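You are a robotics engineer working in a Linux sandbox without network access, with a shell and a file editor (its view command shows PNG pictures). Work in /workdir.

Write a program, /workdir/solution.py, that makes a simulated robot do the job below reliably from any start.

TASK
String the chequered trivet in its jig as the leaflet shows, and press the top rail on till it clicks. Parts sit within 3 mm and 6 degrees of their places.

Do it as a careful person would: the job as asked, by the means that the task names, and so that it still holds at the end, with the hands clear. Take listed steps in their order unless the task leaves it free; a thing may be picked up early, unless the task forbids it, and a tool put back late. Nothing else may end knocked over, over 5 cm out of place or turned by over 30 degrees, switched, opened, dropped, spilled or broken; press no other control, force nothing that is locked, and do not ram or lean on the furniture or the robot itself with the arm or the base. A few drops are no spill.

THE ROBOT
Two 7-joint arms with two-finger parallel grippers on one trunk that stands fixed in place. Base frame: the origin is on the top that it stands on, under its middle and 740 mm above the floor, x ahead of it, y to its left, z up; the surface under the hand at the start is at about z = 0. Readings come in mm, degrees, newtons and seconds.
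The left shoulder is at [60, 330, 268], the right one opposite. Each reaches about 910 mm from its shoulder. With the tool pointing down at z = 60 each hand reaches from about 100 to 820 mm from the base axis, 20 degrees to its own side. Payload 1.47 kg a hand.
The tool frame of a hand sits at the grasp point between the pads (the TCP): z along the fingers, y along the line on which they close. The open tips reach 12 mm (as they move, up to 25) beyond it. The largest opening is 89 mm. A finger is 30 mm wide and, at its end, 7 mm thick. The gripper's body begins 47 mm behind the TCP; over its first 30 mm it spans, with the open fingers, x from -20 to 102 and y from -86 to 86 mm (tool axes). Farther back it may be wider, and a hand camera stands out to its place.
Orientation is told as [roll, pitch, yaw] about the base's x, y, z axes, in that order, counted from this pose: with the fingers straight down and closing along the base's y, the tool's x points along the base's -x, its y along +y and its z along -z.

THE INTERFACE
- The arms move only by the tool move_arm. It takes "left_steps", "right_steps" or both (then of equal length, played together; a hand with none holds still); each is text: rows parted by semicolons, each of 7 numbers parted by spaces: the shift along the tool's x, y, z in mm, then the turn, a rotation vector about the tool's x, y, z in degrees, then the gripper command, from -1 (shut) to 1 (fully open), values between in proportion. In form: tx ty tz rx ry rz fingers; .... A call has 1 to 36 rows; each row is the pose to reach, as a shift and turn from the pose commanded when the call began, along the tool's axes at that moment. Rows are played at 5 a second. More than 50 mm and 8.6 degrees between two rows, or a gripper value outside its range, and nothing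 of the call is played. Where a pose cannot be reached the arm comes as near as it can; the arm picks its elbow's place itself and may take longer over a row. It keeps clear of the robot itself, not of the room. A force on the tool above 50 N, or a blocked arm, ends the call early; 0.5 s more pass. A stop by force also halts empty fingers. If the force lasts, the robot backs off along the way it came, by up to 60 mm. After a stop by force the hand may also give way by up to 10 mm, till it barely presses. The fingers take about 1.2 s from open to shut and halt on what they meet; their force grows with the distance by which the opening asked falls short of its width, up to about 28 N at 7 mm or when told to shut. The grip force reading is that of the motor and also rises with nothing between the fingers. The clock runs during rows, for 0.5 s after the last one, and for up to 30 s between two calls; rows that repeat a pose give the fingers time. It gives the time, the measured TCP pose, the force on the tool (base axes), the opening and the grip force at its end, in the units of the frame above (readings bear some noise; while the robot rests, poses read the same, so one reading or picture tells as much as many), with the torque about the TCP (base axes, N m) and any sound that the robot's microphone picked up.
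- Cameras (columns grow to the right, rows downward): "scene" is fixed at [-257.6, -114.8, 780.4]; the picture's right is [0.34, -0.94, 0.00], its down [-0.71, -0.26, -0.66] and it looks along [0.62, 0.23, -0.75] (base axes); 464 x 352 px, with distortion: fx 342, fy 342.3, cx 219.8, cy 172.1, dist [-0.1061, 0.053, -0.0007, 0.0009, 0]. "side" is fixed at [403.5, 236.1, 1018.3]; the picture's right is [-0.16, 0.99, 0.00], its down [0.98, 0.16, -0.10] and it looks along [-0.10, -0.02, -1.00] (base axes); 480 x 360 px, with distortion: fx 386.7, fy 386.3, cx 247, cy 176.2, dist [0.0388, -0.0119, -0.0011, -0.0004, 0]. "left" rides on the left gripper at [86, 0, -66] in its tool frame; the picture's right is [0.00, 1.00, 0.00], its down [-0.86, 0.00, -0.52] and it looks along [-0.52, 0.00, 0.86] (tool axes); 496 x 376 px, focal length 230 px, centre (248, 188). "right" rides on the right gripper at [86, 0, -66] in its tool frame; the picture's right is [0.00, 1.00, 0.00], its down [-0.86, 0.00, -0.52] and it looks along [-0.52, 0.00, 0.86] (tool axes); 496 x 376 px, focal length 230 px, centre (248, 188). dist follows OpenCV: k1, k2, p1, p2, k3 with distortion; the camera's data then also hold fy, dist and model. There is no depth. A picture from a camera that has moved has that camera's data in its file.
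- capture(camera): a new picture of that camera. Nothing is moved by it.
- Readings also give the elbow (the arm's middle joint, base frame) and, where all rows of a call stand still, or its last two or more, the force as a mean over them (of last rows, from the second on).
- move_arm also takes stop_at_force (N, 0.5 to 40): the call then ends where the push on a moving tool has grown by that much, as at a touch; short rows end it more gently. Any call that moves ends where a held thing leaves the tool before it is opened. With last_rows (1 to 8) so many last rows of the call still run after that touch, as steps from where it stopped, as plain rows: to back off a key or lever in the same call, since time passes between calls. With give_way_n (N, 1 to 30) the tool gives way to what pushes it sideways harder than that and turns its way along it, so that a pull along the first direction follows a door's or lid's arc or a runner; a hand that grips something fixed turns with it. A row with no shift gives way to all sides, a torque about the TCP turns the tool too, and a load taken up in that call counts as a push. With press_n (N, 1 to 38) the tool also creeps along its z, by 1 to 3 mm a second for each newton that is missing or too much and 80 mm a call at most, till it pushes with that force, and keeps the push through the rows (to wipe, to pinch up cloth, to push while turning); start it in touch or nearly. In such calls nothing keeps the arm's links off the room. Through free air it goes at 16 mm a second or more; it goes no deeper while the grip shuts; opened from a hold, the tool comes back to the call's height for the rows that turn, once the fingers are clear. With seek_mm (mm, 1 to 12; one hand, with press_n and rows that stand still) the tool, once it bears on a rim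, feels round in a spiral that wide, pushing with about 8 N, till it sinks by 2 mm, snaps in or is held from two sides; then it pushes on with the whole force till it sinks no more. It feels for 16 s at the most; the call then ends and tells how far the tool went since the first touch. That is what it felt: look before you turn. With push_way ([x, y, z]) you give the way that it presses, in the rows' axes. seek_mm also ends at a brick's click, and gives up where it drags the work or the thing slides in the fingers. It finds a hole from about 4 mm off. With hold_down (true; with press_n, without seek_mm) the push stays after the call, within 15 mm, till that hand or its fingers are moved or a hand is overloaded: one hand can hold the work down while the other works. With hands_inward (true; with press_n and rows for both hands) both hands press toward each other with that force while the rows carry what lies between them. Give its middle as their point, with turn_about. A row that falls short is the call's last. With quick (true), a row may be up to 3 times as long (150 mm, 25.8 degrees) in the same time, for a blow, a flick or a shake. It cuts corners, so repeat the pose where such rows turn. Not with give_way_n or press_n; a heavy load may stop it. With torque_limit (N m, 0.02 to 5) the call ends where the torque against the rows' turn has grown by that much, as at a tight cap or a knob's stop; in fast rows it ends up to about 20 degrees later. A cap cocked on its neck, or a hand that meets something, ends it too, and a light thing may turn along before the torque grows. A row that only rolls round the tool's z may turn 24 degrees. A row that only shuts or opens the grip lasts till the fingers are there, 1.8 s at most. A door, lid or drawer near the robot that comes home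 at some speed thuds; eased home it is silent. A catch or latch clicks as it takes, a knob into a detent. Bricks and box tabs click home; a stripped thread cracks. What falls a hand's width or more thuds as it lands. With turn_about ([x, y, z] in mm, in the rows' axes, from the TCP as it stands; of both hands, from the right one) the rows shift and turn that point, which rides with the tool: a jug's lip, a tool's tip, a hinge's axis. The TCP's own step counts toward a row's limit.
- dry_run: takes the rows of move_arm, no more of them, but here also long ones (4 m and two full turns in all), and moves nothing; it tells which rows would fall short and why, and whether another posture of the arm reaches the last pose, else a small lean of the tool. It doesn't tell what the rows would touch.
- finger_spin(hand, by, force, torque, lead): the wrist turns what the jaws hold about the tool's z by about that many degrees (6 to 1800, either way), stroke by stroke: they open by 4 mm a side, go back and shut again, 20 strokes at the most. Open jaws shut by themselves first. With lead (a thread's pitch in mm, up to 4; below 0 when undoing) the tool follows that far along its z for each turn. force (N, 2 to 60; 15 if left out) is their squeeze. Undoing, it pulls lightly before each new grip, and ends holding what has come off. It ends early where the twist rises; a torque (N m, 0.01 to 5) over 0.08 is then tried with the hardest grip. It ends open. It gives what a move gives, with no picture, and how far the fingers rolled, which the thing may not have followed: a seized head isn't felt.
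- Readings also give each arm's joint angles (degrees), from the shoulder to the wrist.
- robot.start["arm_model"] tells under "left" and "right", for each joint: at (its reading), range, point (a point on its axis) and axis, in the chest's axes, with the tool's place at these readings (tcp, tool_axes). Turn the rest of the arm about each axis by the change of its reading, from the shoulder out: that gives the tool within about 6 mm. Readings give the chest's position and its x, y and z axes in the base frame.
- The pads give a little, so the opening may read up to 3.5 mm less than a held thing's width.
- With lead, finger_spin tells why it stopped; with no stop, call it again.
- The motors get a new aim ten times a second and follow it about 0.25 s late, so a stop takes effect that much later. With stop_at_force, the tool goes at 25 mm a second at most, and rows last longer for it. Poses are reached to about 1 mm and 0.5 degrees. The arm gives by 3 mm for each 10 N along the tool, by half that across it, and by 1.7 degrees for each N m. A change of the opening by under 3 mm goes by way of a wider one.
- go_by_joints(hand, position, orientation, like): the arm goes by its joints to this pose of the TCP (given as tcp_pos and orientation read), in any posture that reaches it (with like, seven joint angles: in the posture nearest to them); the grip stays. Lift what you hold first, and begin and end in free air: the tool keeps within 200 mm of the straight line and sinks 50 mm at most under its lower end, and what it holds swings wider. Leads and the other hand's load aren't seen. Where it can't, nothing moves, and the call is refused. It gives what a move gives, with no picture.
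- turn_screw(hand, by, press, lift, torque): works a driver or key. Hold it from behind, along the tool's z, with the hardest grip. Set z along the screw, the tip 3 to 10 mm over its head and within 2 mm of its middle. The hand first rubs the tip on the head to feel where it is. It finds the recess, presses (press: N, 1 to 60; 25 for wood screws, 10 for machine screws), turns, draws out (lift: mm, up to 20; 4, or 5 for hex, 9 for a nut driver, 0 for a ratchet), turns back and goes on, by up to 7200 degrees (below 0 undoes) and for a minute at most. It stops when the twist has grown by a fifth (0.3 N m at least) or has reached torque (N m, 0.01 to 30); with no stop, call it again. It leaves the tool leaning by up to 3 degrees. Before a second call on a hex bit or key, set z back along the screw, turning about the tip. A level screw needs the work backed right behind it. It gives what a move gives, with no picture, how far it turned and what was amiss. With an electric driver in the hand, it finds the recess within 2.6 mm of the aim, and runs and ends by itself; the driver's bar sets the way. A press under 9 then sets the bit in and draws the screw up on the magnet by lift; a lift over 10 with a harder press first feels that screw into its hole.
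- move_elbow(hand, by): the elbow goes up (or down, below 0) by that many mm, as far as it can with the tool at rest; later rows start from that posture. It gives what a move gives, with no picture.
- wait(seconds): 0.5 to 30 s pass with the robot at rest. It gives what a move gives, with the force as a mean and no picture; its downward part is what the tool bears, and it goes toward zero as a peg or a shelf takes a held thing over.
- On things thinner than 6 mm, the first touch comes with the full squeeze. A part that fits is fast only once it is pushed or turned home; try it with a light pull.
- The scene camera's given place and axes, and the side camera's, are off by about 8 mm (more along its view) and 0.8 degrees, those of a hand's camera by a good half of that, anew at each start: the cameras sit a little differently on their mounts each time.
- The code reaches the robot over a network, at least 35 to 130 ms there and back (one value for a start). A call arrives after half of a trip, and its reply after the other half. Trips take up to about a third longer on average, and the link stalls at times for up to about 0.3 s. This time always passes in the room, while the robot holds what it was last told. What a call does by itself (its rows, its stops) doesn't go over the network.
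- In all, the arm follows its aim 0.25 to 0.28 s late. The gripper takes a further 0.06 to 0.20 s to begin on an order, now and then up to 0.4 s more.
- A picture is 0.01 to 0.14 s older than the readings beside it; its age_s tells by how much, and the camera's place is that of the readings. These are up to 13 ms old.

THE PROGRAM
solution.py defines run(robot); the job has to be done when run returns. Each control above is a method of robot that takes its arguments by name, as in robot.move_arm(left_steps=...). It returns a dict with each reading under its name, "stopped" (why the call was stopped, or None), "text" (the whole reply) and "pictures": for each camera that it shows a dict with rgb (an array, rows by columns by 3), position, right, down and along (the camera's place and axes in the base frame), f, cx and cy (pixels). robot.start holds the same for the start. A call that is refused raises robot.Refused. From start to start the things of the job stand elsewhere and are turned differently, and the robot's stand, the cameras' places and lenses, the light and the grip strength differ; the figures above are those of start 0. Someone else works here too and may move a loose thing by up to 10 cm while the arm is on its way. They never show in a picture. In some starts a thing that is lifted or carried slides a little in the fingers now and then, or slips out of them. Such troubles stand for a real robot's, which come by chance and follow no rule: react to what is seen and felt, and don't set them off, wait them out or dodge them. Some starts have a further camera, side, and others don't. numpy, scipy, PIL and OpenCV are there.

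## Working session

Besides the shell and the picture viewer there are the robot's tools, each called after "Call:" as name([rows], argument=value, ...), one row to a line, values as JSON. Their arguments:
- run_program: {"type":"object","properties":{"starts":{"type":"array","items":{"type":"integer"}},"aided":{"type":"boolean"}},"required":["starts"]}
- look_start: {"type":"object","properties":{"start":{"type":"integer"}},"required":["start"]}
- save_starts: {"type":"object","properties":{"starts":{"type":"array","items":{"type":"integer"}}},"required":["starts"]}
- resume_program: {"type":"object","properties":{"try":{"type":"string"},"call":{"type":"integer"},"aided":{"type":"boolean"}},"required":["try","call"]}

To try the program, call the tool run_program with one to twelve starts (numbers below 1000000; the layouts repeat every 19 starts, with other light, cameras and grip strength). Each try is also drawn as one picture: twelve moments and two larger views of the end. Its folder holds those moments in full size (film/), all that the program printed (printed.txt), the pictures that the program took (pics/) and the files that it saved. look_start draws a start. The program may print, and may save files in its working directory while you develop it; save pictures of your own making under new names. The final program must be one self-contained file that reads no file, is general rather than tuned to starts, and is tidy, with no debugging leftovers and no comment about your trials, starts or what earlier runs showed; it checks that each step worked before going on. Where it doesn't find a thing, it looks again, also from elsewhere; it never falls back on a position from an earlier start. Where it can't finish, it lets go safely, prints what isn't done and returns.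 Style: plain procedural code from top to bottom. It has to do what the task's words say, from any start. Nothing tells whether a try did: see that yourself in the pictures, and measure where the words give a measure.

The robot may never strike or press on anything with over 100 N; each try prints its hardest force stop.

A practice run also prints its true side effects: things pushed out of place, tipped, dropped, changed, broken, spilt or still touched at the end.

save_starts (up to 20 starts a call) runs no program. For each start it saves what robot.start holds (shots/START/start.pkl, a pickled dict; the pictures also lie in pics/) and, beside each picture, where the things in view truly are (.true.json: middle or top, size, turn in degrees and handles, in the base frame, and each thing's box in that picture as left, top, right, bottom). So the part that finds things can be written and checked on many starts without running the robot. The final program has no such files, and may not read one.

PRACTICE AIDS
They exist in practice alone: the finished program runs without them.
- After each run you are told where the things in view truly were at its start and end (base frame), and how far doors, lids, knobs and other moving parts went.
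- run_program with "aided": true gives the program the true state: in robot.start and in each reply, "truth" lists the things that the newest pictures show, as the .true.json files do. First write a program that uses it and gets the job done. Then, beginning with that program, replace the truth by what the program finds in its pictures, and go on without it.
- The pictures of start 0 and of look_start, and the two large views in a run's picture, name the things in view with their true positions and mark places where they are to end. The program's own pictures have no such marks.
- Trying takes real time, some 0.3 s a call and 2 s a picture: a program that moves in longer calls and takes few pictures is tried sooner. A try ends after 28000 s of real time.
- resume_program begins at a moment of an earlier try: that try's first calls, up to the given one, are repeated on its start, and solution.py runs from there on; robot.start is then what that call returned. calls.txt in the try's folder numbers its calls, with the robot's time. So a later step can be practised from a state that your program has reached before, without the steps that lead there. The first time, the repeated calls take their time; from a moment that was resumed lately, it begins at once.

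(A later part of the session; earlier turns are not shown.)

```bash
cd /workdir && cat > dev/ev.py <<'E'
import sys,re,glob
def short(l):
    l=re.sub(r' J \[[^]]*\]','',l); l=re.sub(r' F \[[^]]*\]','',l); l=l.replace(', ',',').replace('  ',' ')
    return l.strip()[:int(sys.argv[4]) if len(sys.argv)>4 else 150]
for f in sorted(glob.glob(sys.argv[1]+'/out.txt')):
    L=[l for l in open(f) if ' dry ' not in l and ' capture ' not in l and 'plan_fitting' not in l]
    last=-9
    for i,l in enumerate(L):
        if '!!' in l:
            if i-last>1:
                print('==',f)
                for m in L[max(0,i-int(sys.argv[2])):i+1]: print(short(m))
                k=[m for m in L[i:i+25] if 'choose_part' in m or 'look_closely' in m][:int(sys.argv[3])]
                for m in k: print('   ',short(m))
            last=i
E
for s in 0 1 3 4 9 10; do python dev/ev.py runs/017_start$s 3 1 140; done 2>&1 | grep -v 'GiveUp' | head -70
```

```text
== runs/017_start0/out.txt
226  #156 mv l 4 [328.8,255.2,74.2] [-0.2,-0.1,-87.4] gap 24.4
227  #157 mv l 1 [327.0,254.3,74.8] [-0.1,0.0,-87.9] gap 24.4
228  #158 mv l 1 [326.6,255.8,74.7] [0.2,0.1,-87.6] gap 24.4
228 !! grip Setback('the part is no longer where it was seen')
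    232 << choose_part dark = <dark [344.2 340.8 9.7] y90 h19 m0.88 d548 t0 Y0.02>
== runs/017_start0/out.txt
849 >> shift_part <top rail [-1.6 129.3 9.7] y38 h19 m0.96 d301 t10 Y0.18>
849 >> park right
854  #821 mv r 9 [284.5,-106.1,322.2] [-0.1,-0.1,-45.7] gap 24.5
== runs/017_start1/out.txt
342 >> grip right <dark [411.3 -208.4 9.7] y120 h19 m0.83 d505 t1 Y0.00> [411.3 -208.4 28.0 0.0 0.0 120.5] 24.00 12
344  #239 mv r 1 [411.9,-207.2,175.0] [0.1,-0.1,120.6] gap 24.0
345  #240 mv r 4 [411.8,-207.3,74.5] [0.1,-0.1,120.5] gap 24.0
345 !! grip Setback('the part is no longer where it was seen')
    349 << choose_part dark = <dark [419.1 -129.8 9.7] y117 h19 m0.97 d386 t0 Y-0.02>
== runs/017_start3/out.txt
260 >> grip right <dark [242.2 74.9 9.7] y114 h19 m0.94 d351 t1 Y0.05> [242.2 74.9 28.0 0.0 0.0 293.7] 24.00 12
261  #177 mv r 1 [242.6,75.1,175.6] [0.0,0.1,-66.4] gap 23.4
263  #178 mv r 4 [242.4,75.1,75.7] [-0.1,-0.1,-66.4] gap 23.4
263 !! grip Setback('the part is no longer where it was seen')
    267 << choose_part dark = <dark [135.3 14.5 9.7] y2 h19 m0.69 d1214 t0 Y0.03>
== runs/017_start3/out.txt
285 >> put_down right [174.9 107.4 30.7 0.0 0.0 165.9]
287  #199 mv r 3 [174.3,106.9,93.5] [-0.2,-0.2,165.8] gap 12.3
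289  #200 mv r 2 [173.8,108.7,46.9] [-0.2,-0.2,165.8] gap 0.2 STOP stopped in row 2 (right hand): the held thing left the tool; the commande
289 !! put_down Setback('the part slipped out of the fingers')
    294 << choose_part dark = <dark [179.5 104.0 9.7] y169 h19 m0.82 d606 t0 Y-0.01>
== runs/017_start4/out.txt
691  #482 mv r 11 [326.8,-525.7,212.5] [0.1,-25.0,80.9] gap 24.7
694  #483 mv r 11 [425.4,-114.0,211.8] [-0.2,-25.1,103.9] gap 24.7
698  #484 mv r 11 [96.0,172.3,212.5] [0.0,-24.9,123.1] gap 24.7
== runs/017_start9/out.txt
646  #472 mv r 10 [367.6,-446.3,211.9] [0.4,-25.3,101.2] gap 24.6
649  #473 mv r 10 [380.4,-50.7,211.2] [0.3,-25.2,114.1] gap 24.6
651  #474 mv r 9 [91.6,167.7,211.6] [0.3,-25.2,123.4] gap 24.6
== runs/017_start10/out.txt
368  #259 mv l 4 [159.4,-22.4,75.2] [-0.1,-0.3,179.6] gap 24.6
370  #261 mv l 10 [159.7,-22.6,26.4] [0.0,-0.2,179.6] gap 24.6 8
372  #262 mv l 1 [159.6,-22.7,26.5] [0.0,-0.2,179.6] gap 0.0
372 !! grip Setback('the fingers did not shut on the part')
    377 << choose_part dark = <dark [234.5 -69.9 9.7] y171 h19 m0.95 d383 t0 Y0.03>
```

```bash
cd /workdir && cat > dev/ev.py <<'E'
import sys,re,glob
def short(l):
    l=re.sub(r' J \[[^]]*\]','',l); l=re.sub(r' F \[[^]]*\]','',l); l=l.replace(', ',',').replace('  ',' ')
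    l=re.sub(r'STOP stopped in row (\d+).*left the tool.*',r'SLIP row \1',l)
    return l.strip()[:int(sys.argv[4]) if len(sys.argv)>4 else 150]
for f in sorted(glob.glob(sys.argv[1]+'/out.txt')):
    L=[l for l in open(f) if ' dry ' not in l and ' capture ' not in l and 'plan_fitting' not in l]
    last=-9
    for i,l in enumerate(L):
        if '!!' in l or 'SLIP' in short(l) or ('>> recover' in l):
            if i-last>4 and 'GiveUp' not in l:
                print('==',f)
                for m in L[max(0,i-int(sys.argv[2])):i+1]: print(short(m))
                k=[m for m in L[i:i+25] if 'choose_part' in m or 'look_closely' in m][:int(sys.argv[3])]
                for m in k: print('   ',short(m))
            last=i
E
for s in 3 4 9; do python dev/ev.py runs/017_start$s 3 1 140 | head -6; done; ls runs/017_start4/pics | sed 's/.json//;s/.png//' | uniq | tail -n 22 | tr '\n' ' '; ls runs/017_start10/pics | grep -E '^2[56]'; grep -A12 'SLIP\|left the tool' runs/017_start4/out.txt | grep capture
```

```text
== runs/017_start3/out.txt
199  #129 mv r 1 [205.8,159.3,46.7] [0.1,-0.2,162.4] gap 12.4
200  #130 mv r 5 [204.9,158.6,107.5] [0.2,-0.3,162.4] gap 12.4
203  #131 mv r 9 [260.7,151.5,184.0] [-0.1,-0.1,-150.5] gap 11.9
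204  #132 mv r 9 [277.3,148.1,183.3] [0.0,0.1,-135.2] gap 0.0 SLIP row 4
    208 << choose_part pale = <pale [261.0 151.9 19.5] y29 h39 m0.48 d2894 t0 Y0.26>
== runs/017_start4/out.txt
488  #338 mv r 1 [485.7,-323.5,28.2] [-0.1,0.0,137.6] gap 12.6
490  #339 mv r 5 [485.8,-323.2,90.1] [-0.1,0.0,137.6] gap 12.6
493  #340 mv r 11 [384.6,-175.3,166.1] [-0.2,0.4,-159.6] gap 12.6
496  #341 mv r 10 [279.4,-20.9,165.3] [0.1,0.1,-90.0] gap 0.0 SLIP row 10
    511 << choose_part dark = <dark [405.6 8.0 9.7] y163 h19 m0.93 d504 t0 Y0.03>
== runs/017_start9/out.txt
255  #177 mv l 1 [170.2,-267.0,27.0] [-0.1,0.0,173.1] gap 12.1
256  #178 mv l 5 [170.4,-265.1,87.6] [-0.1,0.0,173.2] gap 12.1
257  #179 mv l 14 [170.4,-267.7,154.5] [-0.1,0.0,173.2] gap 12.1
257 >> recover
    273 << choose_part dark = <dark [219.3 -380.1 9.7] y51 h19 m0.69 d1374 t0 Y0.04>
378_right 395_right 400_right 403_right 415_right 418_right 423_right 430_left 437_right 446_right 451_right 454_right 458_right 466_left 478_right 494_left 498_left 504_right 508_right 516_left 523_right 534_right 254_left.json
254_left.png
261_left.json
261_left.png
```

```bash
cd /workdir && ls runs/017_start4/pics | sed 's/.json//;s/.png//' | uniq | awk -F_ '$1>338' | head -14 | tr '\n' ' '; awk '$1>=496 && $1<512' runs/017_start4/out.txt | grep -E 'capture|look_at' | cut -c1-80; python dev/mont.py $(ls runs/017_start4/pics/*.png | awk -F'[/_]' '$5>341' | head -4) -s 1.3 -o v/m.png
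```

```text
352_right 356_right 360_right 375_right 378_right 395_right 400_right 403_right 415_right 418_right 423_right 430_left 437_right 446_right 509 >> look_at [279.4 -20.9 0.0] 330
511   #352 capture {'camera': 'right'}
```

View /workdir/v/m.png

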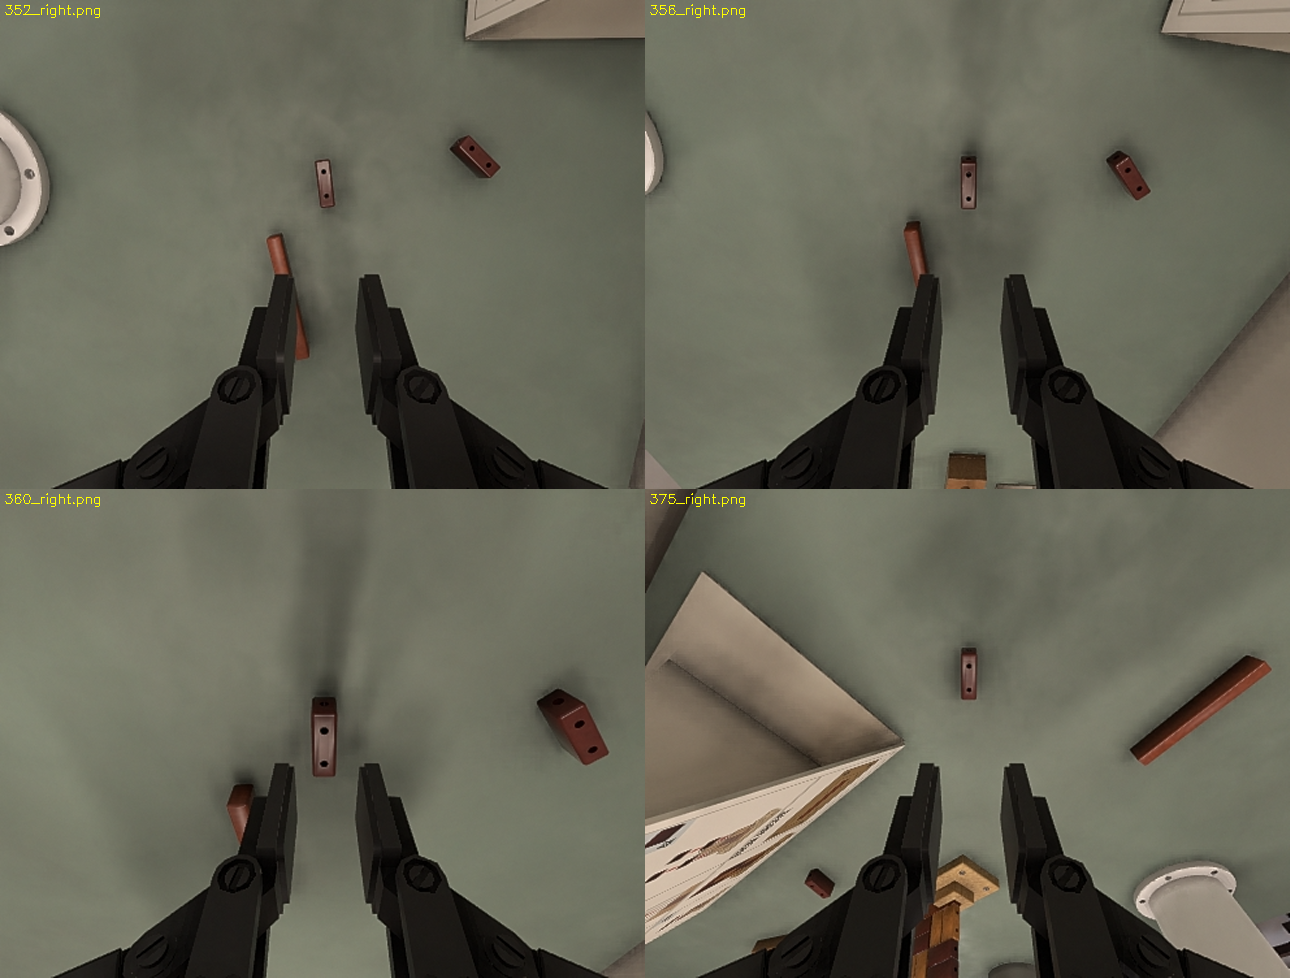

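```bash
cd /workdir && n=$(awk '$1>=496' runs/017_start4/out.txt | grep -c capture); fs=$(ls runs/017_start4/pics/*.png | tail -n $n); echo $fs | sed 's/runs[^ ]*pics.//g'; python dev/mont.py $(echo "$fs" | sed -n '1p;4p;10p;16p') -s 1.3 -o v/m.png
```

```text
395_right.png 400_right.png 403_right.png 415_right.png 418_right.png 423_right.png 430_left.png 437_right.png 446_right.png 451_right.png 454_right.png 458_right.png 466_left.png 478_right.png 494_left.png 498_left.png 504_right.png 508_right.png 516_left.png 523_right.png 534_right.png
```

View /workdir/v/m.png

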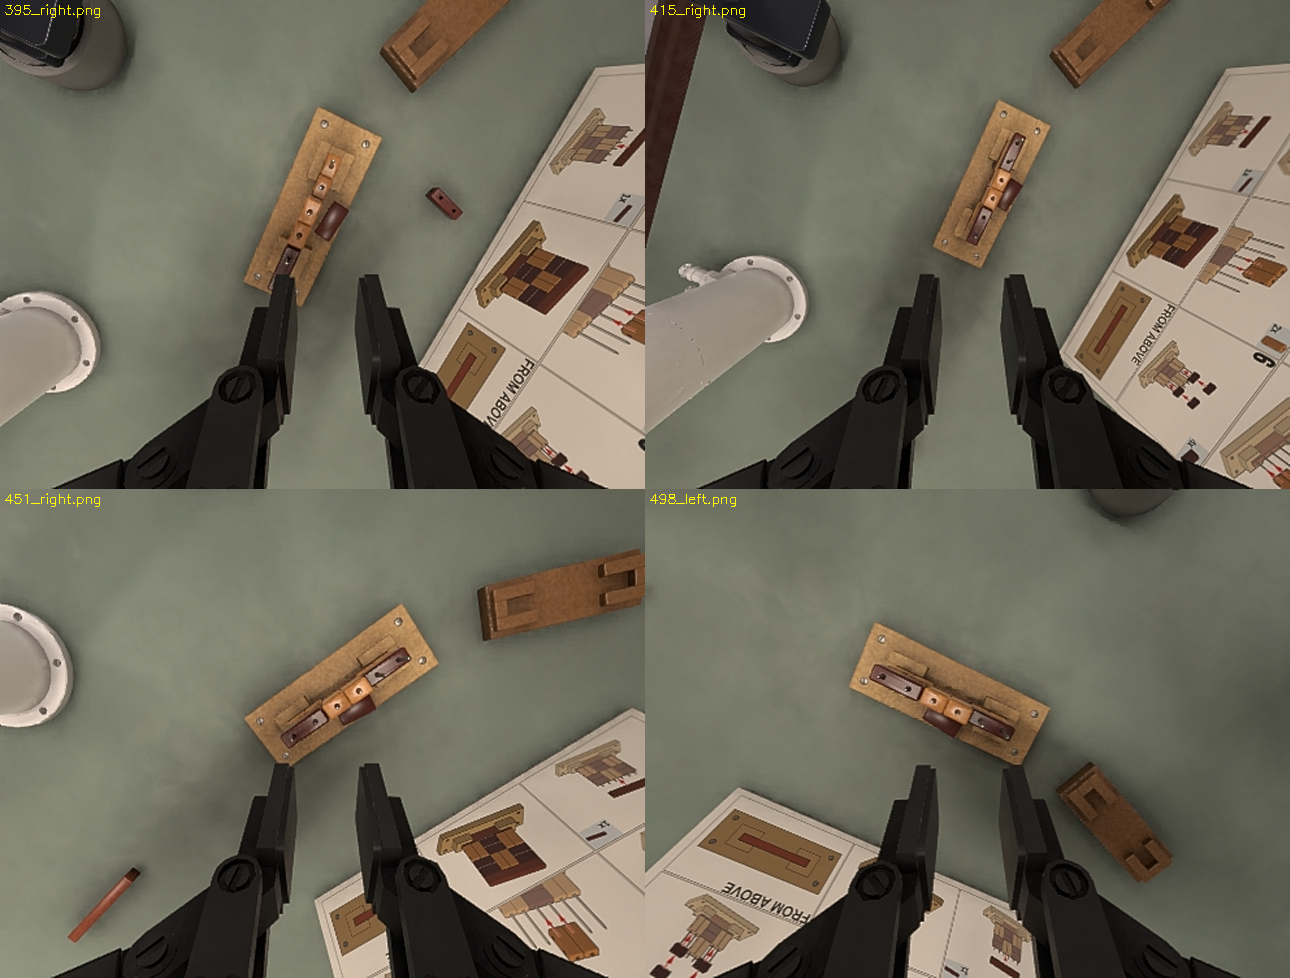

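```bash
cd /workdir && cat dev/build.sh && wc -l src/*.py && cat src/a_head.py src/b_geom.py src/c_vision.py
```

```text
#!/bin/bash
cd /workdir
cat src/*.py > solution.py
if [ "$1" != final ]; then
cat >> solution.py <<'X'


_TRACE_OUT='survey do_step adjust_cameras find_leaflet choose_part plan_fitting look_closely find_rods slide_home press_home'.split()
_TRACE_IN='do_step park look_at grip shift_part put_down recover release thread fit_rod_rail'.split()
X
cat dev/trace.py >> solution.py
fi
python -c "import solution" && wc -l solution.py
   62 src/a_head.py
   92 src/b_geom.py
  278 src/c_vision.py
  216 src/d_motion.py
  140 src/e_look.py
  421 src/f_task.py
 1209 total
"""String the chequered trivet in its jig and press the top rail on.

The hand cameras find the jig, the leaflet and the loose parts, and are calibrated on the jig's screws.
Each part is looked at once more from close by, picked, threaded with a force stop and felt for its seat.
Lengths are in mm, angles in degrees, forces in N. A pose is [x, y, z, roll, pitch, yaw] of a TCP.
"""
from itertools import permutations, product
from types import SimpleNamespace

import cv2
import numpy as np
from scipy import ndimage
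from scipy.optimize import least_squares
from scipy.spatial.transform import Rotation

# The kit. Sizes are (length, width, height) of a thing as it stands in the trivet or on the table.
PITCH = 19.5
SIZES = {
    'pale': (19.4, 12.0, 39.0),
    'dark': (39.0, 12.0, 19.4),
    'top rail': (117.0, 12.0, 19.4),
    'rod rail': (117.0, 12.0, 108.0),
    'holder': (148.0, 52.0, 18.0),
    'jig': (198.0, 71.0, 14.0),
}
UNIT_BOX = np.array(list(product((-0.5, 0.5), repeat=3)))
HOLDER_SHAPE = np.r_[UNIT_BOX, UNIT_BOX[1::2] * [0.96, 0.71, 1.9]]
BEVEL = np.array([1.5, 0.0, 1.5])
SCREWS = np.array([[u, v, 7.6] for u in (-87.05, 87.05) for v in (-22.95, 22.95)])
BRACKETS = (142.0, 37.0, 28.0)
LEAFLET = (420.0, 175.0, 265.0)
ROD_TIPS = 122.0
KIT_RADIUS = 620.0

# The leaflet's steps: the part, its place along the jig, the height of its foot, and how far the fingers
# are set off along the jig so that they pass the neighbouring block.
STEPS = [SimpleNamespace(kind=kind, along=rods * PITCH, foot=foot, offset=offset) for kind, rods, foot, offset in (
    ('rod rail', 0, 14.0, 0),
    ('pale', -2.5, 33.4, 0), ('pale', -1.5, 33.4, 8.5), ('pale', 2.5, 33.4, 0), ('pale', 1.5, 33.4, -8.5),
    ('dark', 0, 33.4, 0), ('dark', 0, 52.8, 0),
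    ('pale', -0.5, 72.2, 0), ('pale', 0.5, 72.2, 8.5),
    ('dark', -2, 72.2, 0), ('dark', -2, 91.6, 0), ('dark', 2, 72.2, 0), ('dark', 2, 91.6, 0),
    ('top rail', 0, 111.0, 0),
)]

# The hand.
GRIP_HEIGHTS = {'rod rail': 68.0, 'pale': 45.0, 'dark': 28.0, 'top rail': 28.0}  # of the TCP over the foot
FINGER_TIPS = 25.2
PALM = 47.0
CAMERA = np.array([86.0, 0.0, -66.0])
SIGHT = np.array([-0.33, 0.0, 0.944])  # a ray of the hand camera that passes clear of the fingers
SHOULDERS = {'left': np.array([60.0, 330.0]), 'right': np.array([60.0, -330.0])}
OPEN = 24.0
HOVER = 175.0


class Setback(Exception):
    """A step went wrong in a way that a new look and a new try can mend."""


class GiveUp(Exception):
    """The job can't be finished."""


# ---------------------------------------------------------------- geometry

def turn_z(yaw):
    c, s = np.cos(np.radians(yaw)), np.sin(np.radians(yaw))
    return np.array([[c, -s, 0], [s, c, 0], [0, 0, 1]])


def wrap(angle, period=360):
    return (angle + period / 2) % period - period / 2


def bearing(vector):
    return np.degrees(np.arctan2(vector[1], vector[0]))


def make_thing(kind, size, x, y, yaw, floor=0.0):
    """A box that stands on the height floor, with its length along yaw."""
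    return SimpleNamespace(kind=kind, size=np.array(size, float), yaw=float(yaw), tries=0, doubt=0.0,
                           centre=np.array([x, y, floor + size[2] / 2]))


def on_thing(thing, points):
    """Base coordinates of points given in the thing's own frame."""
    return thing.centre + np.asarray(points, float) @ turn_z(thing.yaw).T


def corners(thing):
    return on_thing(thing, UNIT_BOX * thing.size)


def leaflet_points(leaflet, points):
    """Base coordinates of (along, behind, up) points, counted from the middle of the leaflet's front edge."""
    return np.r_[leaflet[:2], 0] + np.asarray(points, float) @ turn_z(leaflet[2]).T


def tool_axes(pose):
    """The tool's x, y and z as columns."""
    return Rotation.from_euler('xyz', pose[3:], degrees=True).as_matrix() * [-1, 1, -1]


def at_height(pose, height):
    return np.r_[pose[:2], height, pose[3:]]


def line(start, goal, step):
    """Poses on the straight way to goal, without start."""
    change = np.r_[(goal - start)[:3], wrap((goal - start)[3:])]
    count = int(np.ceil(max(np.linalg.norm(change[:3]) / step, np.abs(change[3:]).sum() / 8, 1e-3)))
    return [start + change * k / count for k in range(1, count + 1)]


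def box_of(thing, margin=0.0):
    """A box as its centre, its axes in rows and its half sizes."""
    return thing.centre, turn_z(thing.yaw).T, thing.size / 2 + margin


def hand_boxes(pose, gap, load=None):
    """Boxes round the fingers, their links, the body, the camera, the wrist and a load given in the tool's frame."""
    half, axes = gap / 2, tool_axes(pose)
    finger = [(-16, 16, half, half + 7.5, 14, FINGER_TIPS), (-16, 16, half, half + 15, -14, 14),
              (-17, 17, half, half + 36, -30, -14), (-17, 17, half, half + 54, -52, -30)]
    spans = np.array(finger + [(x0, x1, -y1, -y0, z0, z1) for x0, x1, y0, y1, z0, z1 in finger] + [
        (-24, 35, -56, 56, -90, -PALM), (-60, 40, -56, 56, -200, -83), (30, 113, -18, 18, -100, -62),
        (-85, 85, -85, 85, -320, -200)], float).reshape(-1, 3, 2)
    boxes = [(pose[:3] + axes @ span.mean(1), axes.T, (span[:, 1] - span[:, 0]) / 2) for span in spans]
    if load is not None:
        boxes.append((pose[:3] + axes @ load[0], load[1] @ axes.T, load[2]))
    return boxes


def in_tool_frame(box, pose):
    axes = tool_axes(pose)
    return (box[0] - pose[:3]) @ axes, box[1] @ axes, box[2]


def separation(boxes, others):
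    """The least clear distance between two sets of boxes along a separating axis; below 0 where they overlap."""
    (centre_a, axes_a, half_a), (centre_b, axes_b, half_b) = [map(np.array, zip(*group)) for group in (boxes, others)]
    apart = centre_b[None] - centre_a[:, None]
    reach = np.linalg.norm(half_a, axis=1)[:, None, None] + half_b[None]
    a, b = np.nonzero((np.abs(np.einsum('bij,abj->abi', axes_b, apart)) < reach + 70).all(-1))
    if not len(a):
        return 70.0
    crossed = np.cross(axes_a[a][:, :, None], axes_b[b][:, None]).reshape(-1, 9, 3)
    tests = np.concatenate([axes_a[a], axes_b[b], crossed], 1)
    lengths = np.linalg.norm(tests, axis=-1)
    gaps = np.abs(np.einsum('nkj,nj->nk', tests, apart[a, b]))
    for axes, half in ((axes_a[a], half_a[a]), (axes_b[b], half_b[b])):
        gaps -= np.einsum('nki,ni->nk', np.abs(np.einsum('nkj,nij->nki', tests, axes)), half)
    return np.where(lengths > 0.05, gaps / np.maximum(lengths, 0.05), -np.inf).max(1).min()


# ---------------------------------------------------------------- pictures

def make_view(picture, mount=(0, 0, 0, 0, 0, 0)):
    """A pinhole view with maps of how much redder and yellower than the green table each pixel is."""
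    rgb, f, cx, cy = picture['rgb'], picture['f'], picture['cx'], picture['cy']
    if 'dist' in picture:
        given = np.array([[f, 0, cx], [0, picture['fy'], cy], [0, 0, 1]])
        wanted = np.array([[f, 0, cx], [0, f, cy], [0, 0, 1]])
        rgb = cv2.undistort(rgb, given, np.array(picture['dist']), None, wanted)
    rgb = cv2.GaussianBlur(rgb.astype(np.float32), (0, 0), 0.6)
    r, g, b = cv2.split(rgb + 4)
    red, yellow = np.log(r / g), np.log(g / b)
    lit = g > 0.4 * np.median(g)
    greenest = lit & (red < np.percentile(red[lit], 10) + 0.05)
    red -= np.median(red[greenest])
    yellow -= np.median(yellow[greenest])
    u, _, vt = np.linalg.svd(np.array([picture['right'], picture['down'], picture['along']]).T)
    view = SimpleNamespace(
        f=f, middle=np.array([cx, cy]), given=(np.array(picture['position']), u @ vt),
        red=red, yellow=yellow, light=(r + g) / (2 * np.median(g[greenest])),
        table=(cv2.GaussianBlur(red, (0, 0), 0.8) < 0.07) & (g > 0.3 * np.median(g[greenest])),
        wood=red > 0.2)
    view.warmth = (np.exp(red + yellow) - 1) * b / np.median(b[greenest])
    set_mount(view, mount)
    return view


def set_mount(view, mount):
    """Correct the view's place by the shift and turn of the camera on its mount."""
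    origin, axes = view.given
    view.origin = origin + axes @ np.asarray(mount[:3])
    view.axes = axes @ Rotation.from_rotvec(mount[3:], degrees=True).as_matrix()


def project(view, points):
    q = (np.asarray(points) - view.origin) @ view.axes
    return q[..., :2] / np.maximum(q[..., 2:], 1e-3) * view.f + view.middle


def back_project(view, pixel, height):
    ray = view.axes @ np.r_[(np.asarray(pixel) - view.middle) / view.f, 1]
    return view.origin + ray * (height - view.origin[2]) / min(ray[2], -1e-3)


def sample(image, pixels, order=1):
    """The image's values at these pixels, and 0 outside of it."""
    return ndimage.map_coordinates(image.astype(np.float32, copy=False), [pixels[..., 1], pixels[..., 0]], order=order)


def silhouette(shape, pixels, grow=0):
    mask = np.zeros(shape, np.uint8)
    hull = cv2.convexHull(np.clip(pixels, -4000, 4000).astype(np.float32))
    cv2.fillConvexPoly(mask, np.round(hull * 16).astype(np.int32), 1, shift=4)
    return cv2.dilate(mask, np.ones((2 * grow + 1, 2 * grow + 1), np.uint8)) > 0


def find_plate(view, kind, colour):
    """The best match for a flat rectangular thing of this colour mask with table around it: (score, thing)."""
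    size, cell = SIZES[kind], 4.0
    x, y = np.meshgrid(np.arange(-200, 900, cell), np.arange(-900, 900, cell), indexing='ij')
    pixels = project(view, np.stack([x, y, np.full_like(x, 0.7 * size[2])], -1))
    own, table = sample(colour, pixels), sample(view.table, pixels)
    offsets = np.stack(np.meshgrid(*[np.arange(-35, 36) * cell] * 2, indexing='ij'), -1)
    best = (-1.0, None)
    for yaw in range(0, 180, 5):
        beyond = (np.abs(offsets @ turn_z(yaw)[:2, :2]) - np.array(size[:2]) / 2).max(-1)
        inside, ring = (beyond < 0).astype(np.float32), ((beyond > 6) & (beyond < 18)).astype(np.float32)
        score = np.minimum(cv2.filter2D(own - table, -1, inside / inside.sum()),
                           0.25 + cv2.filter2D(table - own, -1, ring / ring.sum()))
        score += 0.2 * cv2.filter2D(own, -1, inside / inside.sum() - ring / ring.sum())
        at = np.unravel_index(np.argmax(score), score.shape)
        if score[at] > best[0]:
            best = (float(score[at]), make_thing(kind, size, x[at], y[at], yaw))
    return best


def find_jig(view):
    return find_plate(view, 'jig', view.wood & (view.yellow > 0.2) & (view.light > 0.9))


def outline_edges(view, thing, trim, reach):
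    """Points of the thing's outline in its own frame, their normals in the picture, and where the edge is seen."""
    shape = HOLDER_SHAPE if thing.kind == 'holder' else UNIT_BOX
    pixels = project(view, on_thing(thing, shape * (thing.size - trim)))
    hull = cv2.convexHull(pixels.astype(np.float32), returnPoints=False).ravel()
    points, normals = [], []
    for i, j in zip(hull, np.roll(hull, -1)):
        side = pixels[j] - pixels[i]
        length = np.linalg.norm(side) + 1e-6
        count = int(np.clip(length / 1.5, 1, 24))
        margin = min(0.5, 2.0 / length)
        points += [shape[i] + t * (shape[j] - shape[i]) for t in np.linspace(margin, 1 - margin, count)]
        normals += [np.array([side[1], -side[0]]) / length] * count
    points, normals = np.array(points), np.array(normals)
    start = project(view, on_thing(thing, points * (thing.size - trim)))
    steps = np.arange(-reach - 2, reach + 2.01, 0.25)
    lines = start[:, None] + steps[None, :, None] * normals[:, None]
    red, rows = sample(view.red, lines), np.arange(len(points))
    fall = (red[:, :-8] - red[:, 8:]) * (sample(view.table, lines[:, 8:] + 2 * normals[:, None]) + 0.2)
    window = 8 + np.argmax(fall[:, 4:-4], 1)[:, None] + np.arange(-8, 9)
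    slope = np.maximum(-np.diff(red[rows[:, None], window], axis=1), 0) ** 2
    offset = (slope * (steps[window[:, 1:]] - 0.125)).sum(1) / (slope.sum(1) + 1e-9)
    seen = start + offset[:, None] * normals
    valid = (sample(view.wood, seen - 1.5 * normals) > 0.5) & (sample(view.table, seen + 3 * normals) > 0.5)
    return points[valid], normals[valid], seen[valid], len(points)


def fit_outline(view, thing, reaches=(3, 2, 1)):
    """Shift and turn the thing till its outline lies on the edges; sets match, the share of it that does."""
    thing.match, trim = 0.0, BEVEL.copy()
    for reach in reaches:
        points, normals, seen, count = outline_edges(view, thing, trim, reach)
        if len(points) < 8:
            return thing
        start = np.r_[thing.centre[:2], thing.yaw, BEVEL[:2]]

        def misses(values):
            thing.centre[:2], thing.yaw, trim[:2] = values[:2], values[2], values[3:]
            miss = ((seen - project(view, on_thing(thing, points * (thing.size - trim)))) * normals).sum(1)
            return np.r_[miss / (1 + miss ** 2) ** 0.25, (values - start) * [0.02, 0.02, 0.02, 0.4, 0.6]]

        left = misses(least_squares(misses, start, method='lm', max_nfev=60).x)[:-5]
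    wrong_size = np.sum(np.maximum(np.abs(trim - BEVEL) - 1.5, 0) ** 2)
    thing.match = float(np.exp(-0.5 * (left / 0.7) ** 2).sum() / count * np.exp(-wrong_size / 8))
    return thing


def find_disc(view, image, place, radius, reach):
    """The pixel of a level disc near place that is darker in this image than its surround, or None."""
    cell = 0.25
    rim, search = int((radius + 1.6) / cell), int(reach / cell)
    steps = np.arange(-rim - search, rim + search + 1) * cell
    grid = np.stack(np.meshgrid(steps, steps, [0.0]), -1)[:, :, 0]
    distance = np.linalg.norm(grid[search:-search, search:-search], axis=-1)
    disc = np.clip((distance - radius) / 1.6 + 0.5, 0, 1).astype(np.float32)
    used = (distance < radius + 1.6).astype(np.float32)
    score = cv2.matchTemplate(sample(image, project(view, place + grid), 3), disc, cv2.TM_CCOEFF_NORMED, mask=used)
    score = np.nan_to_num(score, posinf=0, neginf=0)
    i, j = np.unravel_index(np.argmax(score), score.shape)
    if score[i, j] < 0.8 or min(i, j) == 0 or max(i, j) == 2 * search:
        return None
    peak = [(a - c) / (2 * (a - 2 * b + c)) for a, b, c in (score[i, j - 1:j + 2], score[i - 1:i + 2, j])]
    return project(view, place + np.r_[(np.array([j, i]) + peak - search) * cell, 0])


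def find_screws(view, jig, reach):
    """The jig's screws that this view shows, as (number, pixel)."""
    pixels = [find_disc(view, view.warmth, place, 3.8, reach) for place in on_thing(jig, SCREWS)]
    return [(number, pixel) for number, pixel in enumerate(pixels) if pixel is not None]


def adjust_cameras(jig, sightings):
    """Fit the jig's place and the cameras' mounts to the screws in sightings of (camera, view, screws)."""
    cameras = sorted({camera for camera, _, _ in sightings})

    def misses(values):
        jig.centre[:2], jig.yaw = values[:2], values[2]
        places, mounts = on_thing(jig, SCREWS), values[3:].reshape(-1, 6)
        miss = [(mounts / [20, 20, 30, 2, 2, 2]).ravel()]
        for camera, view, screws in sightings:
            set_mount(view, mounts[cameras.index(camera)])
            miss += [project(view, places[number]) - pixel for number, pixel in screws]
        return np.concatenate(miss)

    start = np.r_[jig.centre[:2], jig.yaw, np.zeros(6 * len(cameras))]
    result = least_squares(misses, start, loss='soft_l1', f_scale=0.3)
    error = np.sqrt(np.mean(misses(result.x)[6 * len(cameras):] ** 2))
    return dict(zip(cameras, result.x[3:].reshape(-1, 6))), error


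def find_leaflet(jig, views):
    """The middle and direction of the leaflet's front edge; the leaflet stands behind the jig."""
    width, depth, height = LEAFLET
    front = [(u, 0, 0) for u in np.linspace(-0.48, 0.48, 12) * width]
    sides = [(u * width, t * depth, t * height) for u in (-0.5, 0.5) for t in (0.04, 0.1, 0.16, 0.22)]
    edge = np.array(front + sides)
    inward = np.array([(0, 0.55, 0.83)] * len(front) + [(-np.sign(u), 0, 0) for u, _, _ in sides])
    outward = np.array([(0, -1, 0)] * len(front) + [(np.sign(u), 0, 0) for u, _, _ in sides])
    facing = jig.yaw + (180 if (turn_z(jig.yaw).T @ jig.centre)[1] < 0 else 0)
    best = np.r_[jig.centre[:2] + turn_z(facing)[:2, 1] * 220, facing]
    for margin, spans, steps in ((12, (300, 150, 12), (12, 10, 4)), (4, (15, 12, 4), (3, 2, 0.5))):
        shifts = np.array(list(product(*[np.arange(-s, s + 0.01, d) for s, d in zip(spans, steps)])))
        guesses = best + shifts @ turn_z(best[2]).T
        axes = Rotation.from_euler('z', guesses[:, 2:], degrees=True).as_matrix()
        points = np.einsum('nij,skj->snki', axes, [edge + margin * outward, edge + margin * inward])
        points[..., :2] += guesses[:, None, :2]
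        scores = []
        for view in views:
            outside, inside = project(view, points)
            scores.append(sample(view.table, outside, 0) * sample(~view.table & ~view.wood, inside, 0))
        score = np.max(scores, 0).mean(1) + np.mean(scores, 0).mean(1)
        best = guesses[score > score.max() - 0.01].mean(0)
    return best, np.max(scores, 0).mean(1).max()


def match_shape(view, mask, corner, thing):
    """Set the thing where its silhouette covers most of a cut-out of a mask; returns the pixels gained."""
    best, start = (-np.inf,), thing.centre.copy()
    for thing.yaw in range(0, 180, 10 if thing.size[0] < 60 else 4):
        pixels = project(view, on_thing(thing, UNIT_BOX * (thing.size - BEVEL)))
        low = np.floor(pixels.min(0))
        template = silhouette(tuple(np.ceil(pixels.max(0) - low + 1).astype(int)[::-1]), pixels - low)
        gain = cv2.filter2D(mask * 2 - 1, -1, template.astype(np.float32), anchor=(0, 0),
                            borderType=cv2.BORDER_REPLICATE)
        row, column = np.unravel_index(np.argmax(gain), gain.shape)
        if gain[row, column] > best[0]:
            best = (gain[row, column], thing.yaw, corner + [column, row] - low)
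    thing.yaw = float(best[1])
    thing.centre = back_project(view, project(view, start) + best[2], start[2])
    return best[0]


def best_part(view, blob, floor=0.0):
    """The block or rail, lying on any of its faces, that explains most of this blob, or None."""
    rows, columns = np.nonzero(blob)
    middle = np.array([columns.mean(), rows.mean()])
    place = back_project(view, middle, floor + 10)
    area = blob.sum() * (np.dot(place - view.origin, view.axes[:, 2]) / view.f) ** 2
    if not 120 < area < 9000:
        return None
    corner = np.maximum([columns.min() - 6, rows.min() - 6], 0)
    mask = blob[corner[1]:rows.max() + 7, corner[0]:columns.max() + 7].astype(np.float32)
    guesses = []
    for kind in ('dark', 'top rail'):
        for size in permutations(SIZES[kind]):
            if size[0] > size[1] and (kind == 'dark' or area > 500):
                x, y, _ = back_project(view, middle, floor + size[2] / 2)
                thing = make_thing(kind, size, x, y, 0, floor)
                guesses.append((match_shape(view, mask, corner, thing), thing))
    most, best = max(gain for gain, _ in guesses), (0, None)
    for gain, thing in guesses:
        if gain > 0.7 * most:
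            fit_outline(view, thing, (2, 1))
            if thing.match * gain > best[0]:
                best = (thing.match * gain, thing)
    return best[1]


def find_parts(view, hidden, jig):
    """The loose parts that this view shows outside of the hidden pixels."""
    parts, left = [], view.wood & ~hidden
    labels, _ = ndimage.label(left)
    blobs = [labels == number for number in np.flatnonzero(np.bincount(labels.ravel()) > 20) if number]
    while blobs:
        blob = blobs.pop()
        rim = ndimage.binary_dilation(blob, iterations=4) & ~ndimage.binary_dilation(blob, iterations=2)
        place = back_project(view, np.mean(np.nonzero(blob), 1)[::-1], 10)
        steepness = (view.origin - place)[2] / np.linalg.norm(view.origin - place)
        if view.table[rim].mean() < 0.3 or steepness < 0.5 or np.linalg.norm(place - jig.centre) > KIT_RADIUS:
            continue
        part = best_part(view, blob)
        if part is None or part.match < 0.45:
            continue
        outline = project(view, corners(part))
        own = blob & silhouette(blob.shape, outline)
        if not own.any():
            continue
        part.yellow = np.percentile(view.yellow[own], 70)
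        if part.kind == 'dark' and part.yellow > 0.19:
            part.kind = 'pale'
        around = silhouette(blob.shape, outline, 4) & ~silhouette(blob.shape, outline, 3)
        whole = view.table[around].mean() * sample(np.ones(blob.shape), outline, 0).mean()
        part.doubt = np.linalg.norm(view.origin - place) / steepness ** 2 / (part.match * whole ** 2 + 1e-3) ** 3
        parts.append(part)
        rest, _ = ndimage.label(blob & ~silhouette(blob.shape, outline, 2))
        blobs += [rest == number for number in np.flatnonzero(np.bincount(rest.ravel()) > 20) if number]
    return parts


def top_holes(view, part):
    """Where the holes in the part's top face are seen, in base coordinates."""
    length, width, height = part.size
    count = round(length / PITCH) if width < 15 else 0
    places = on_thing(part, np.outer((np.arange(count) - (count - 1) / 2) * PITCH, [1, 0, 0]) + [0, 0, height / 2])
    seen = [(find_disc(view, view.light, place, 2.2, 4), place) for place in places]
    return [(back_project(view, pixel, place[2]), place) for pixel, place in seen if pixel is not None]
```

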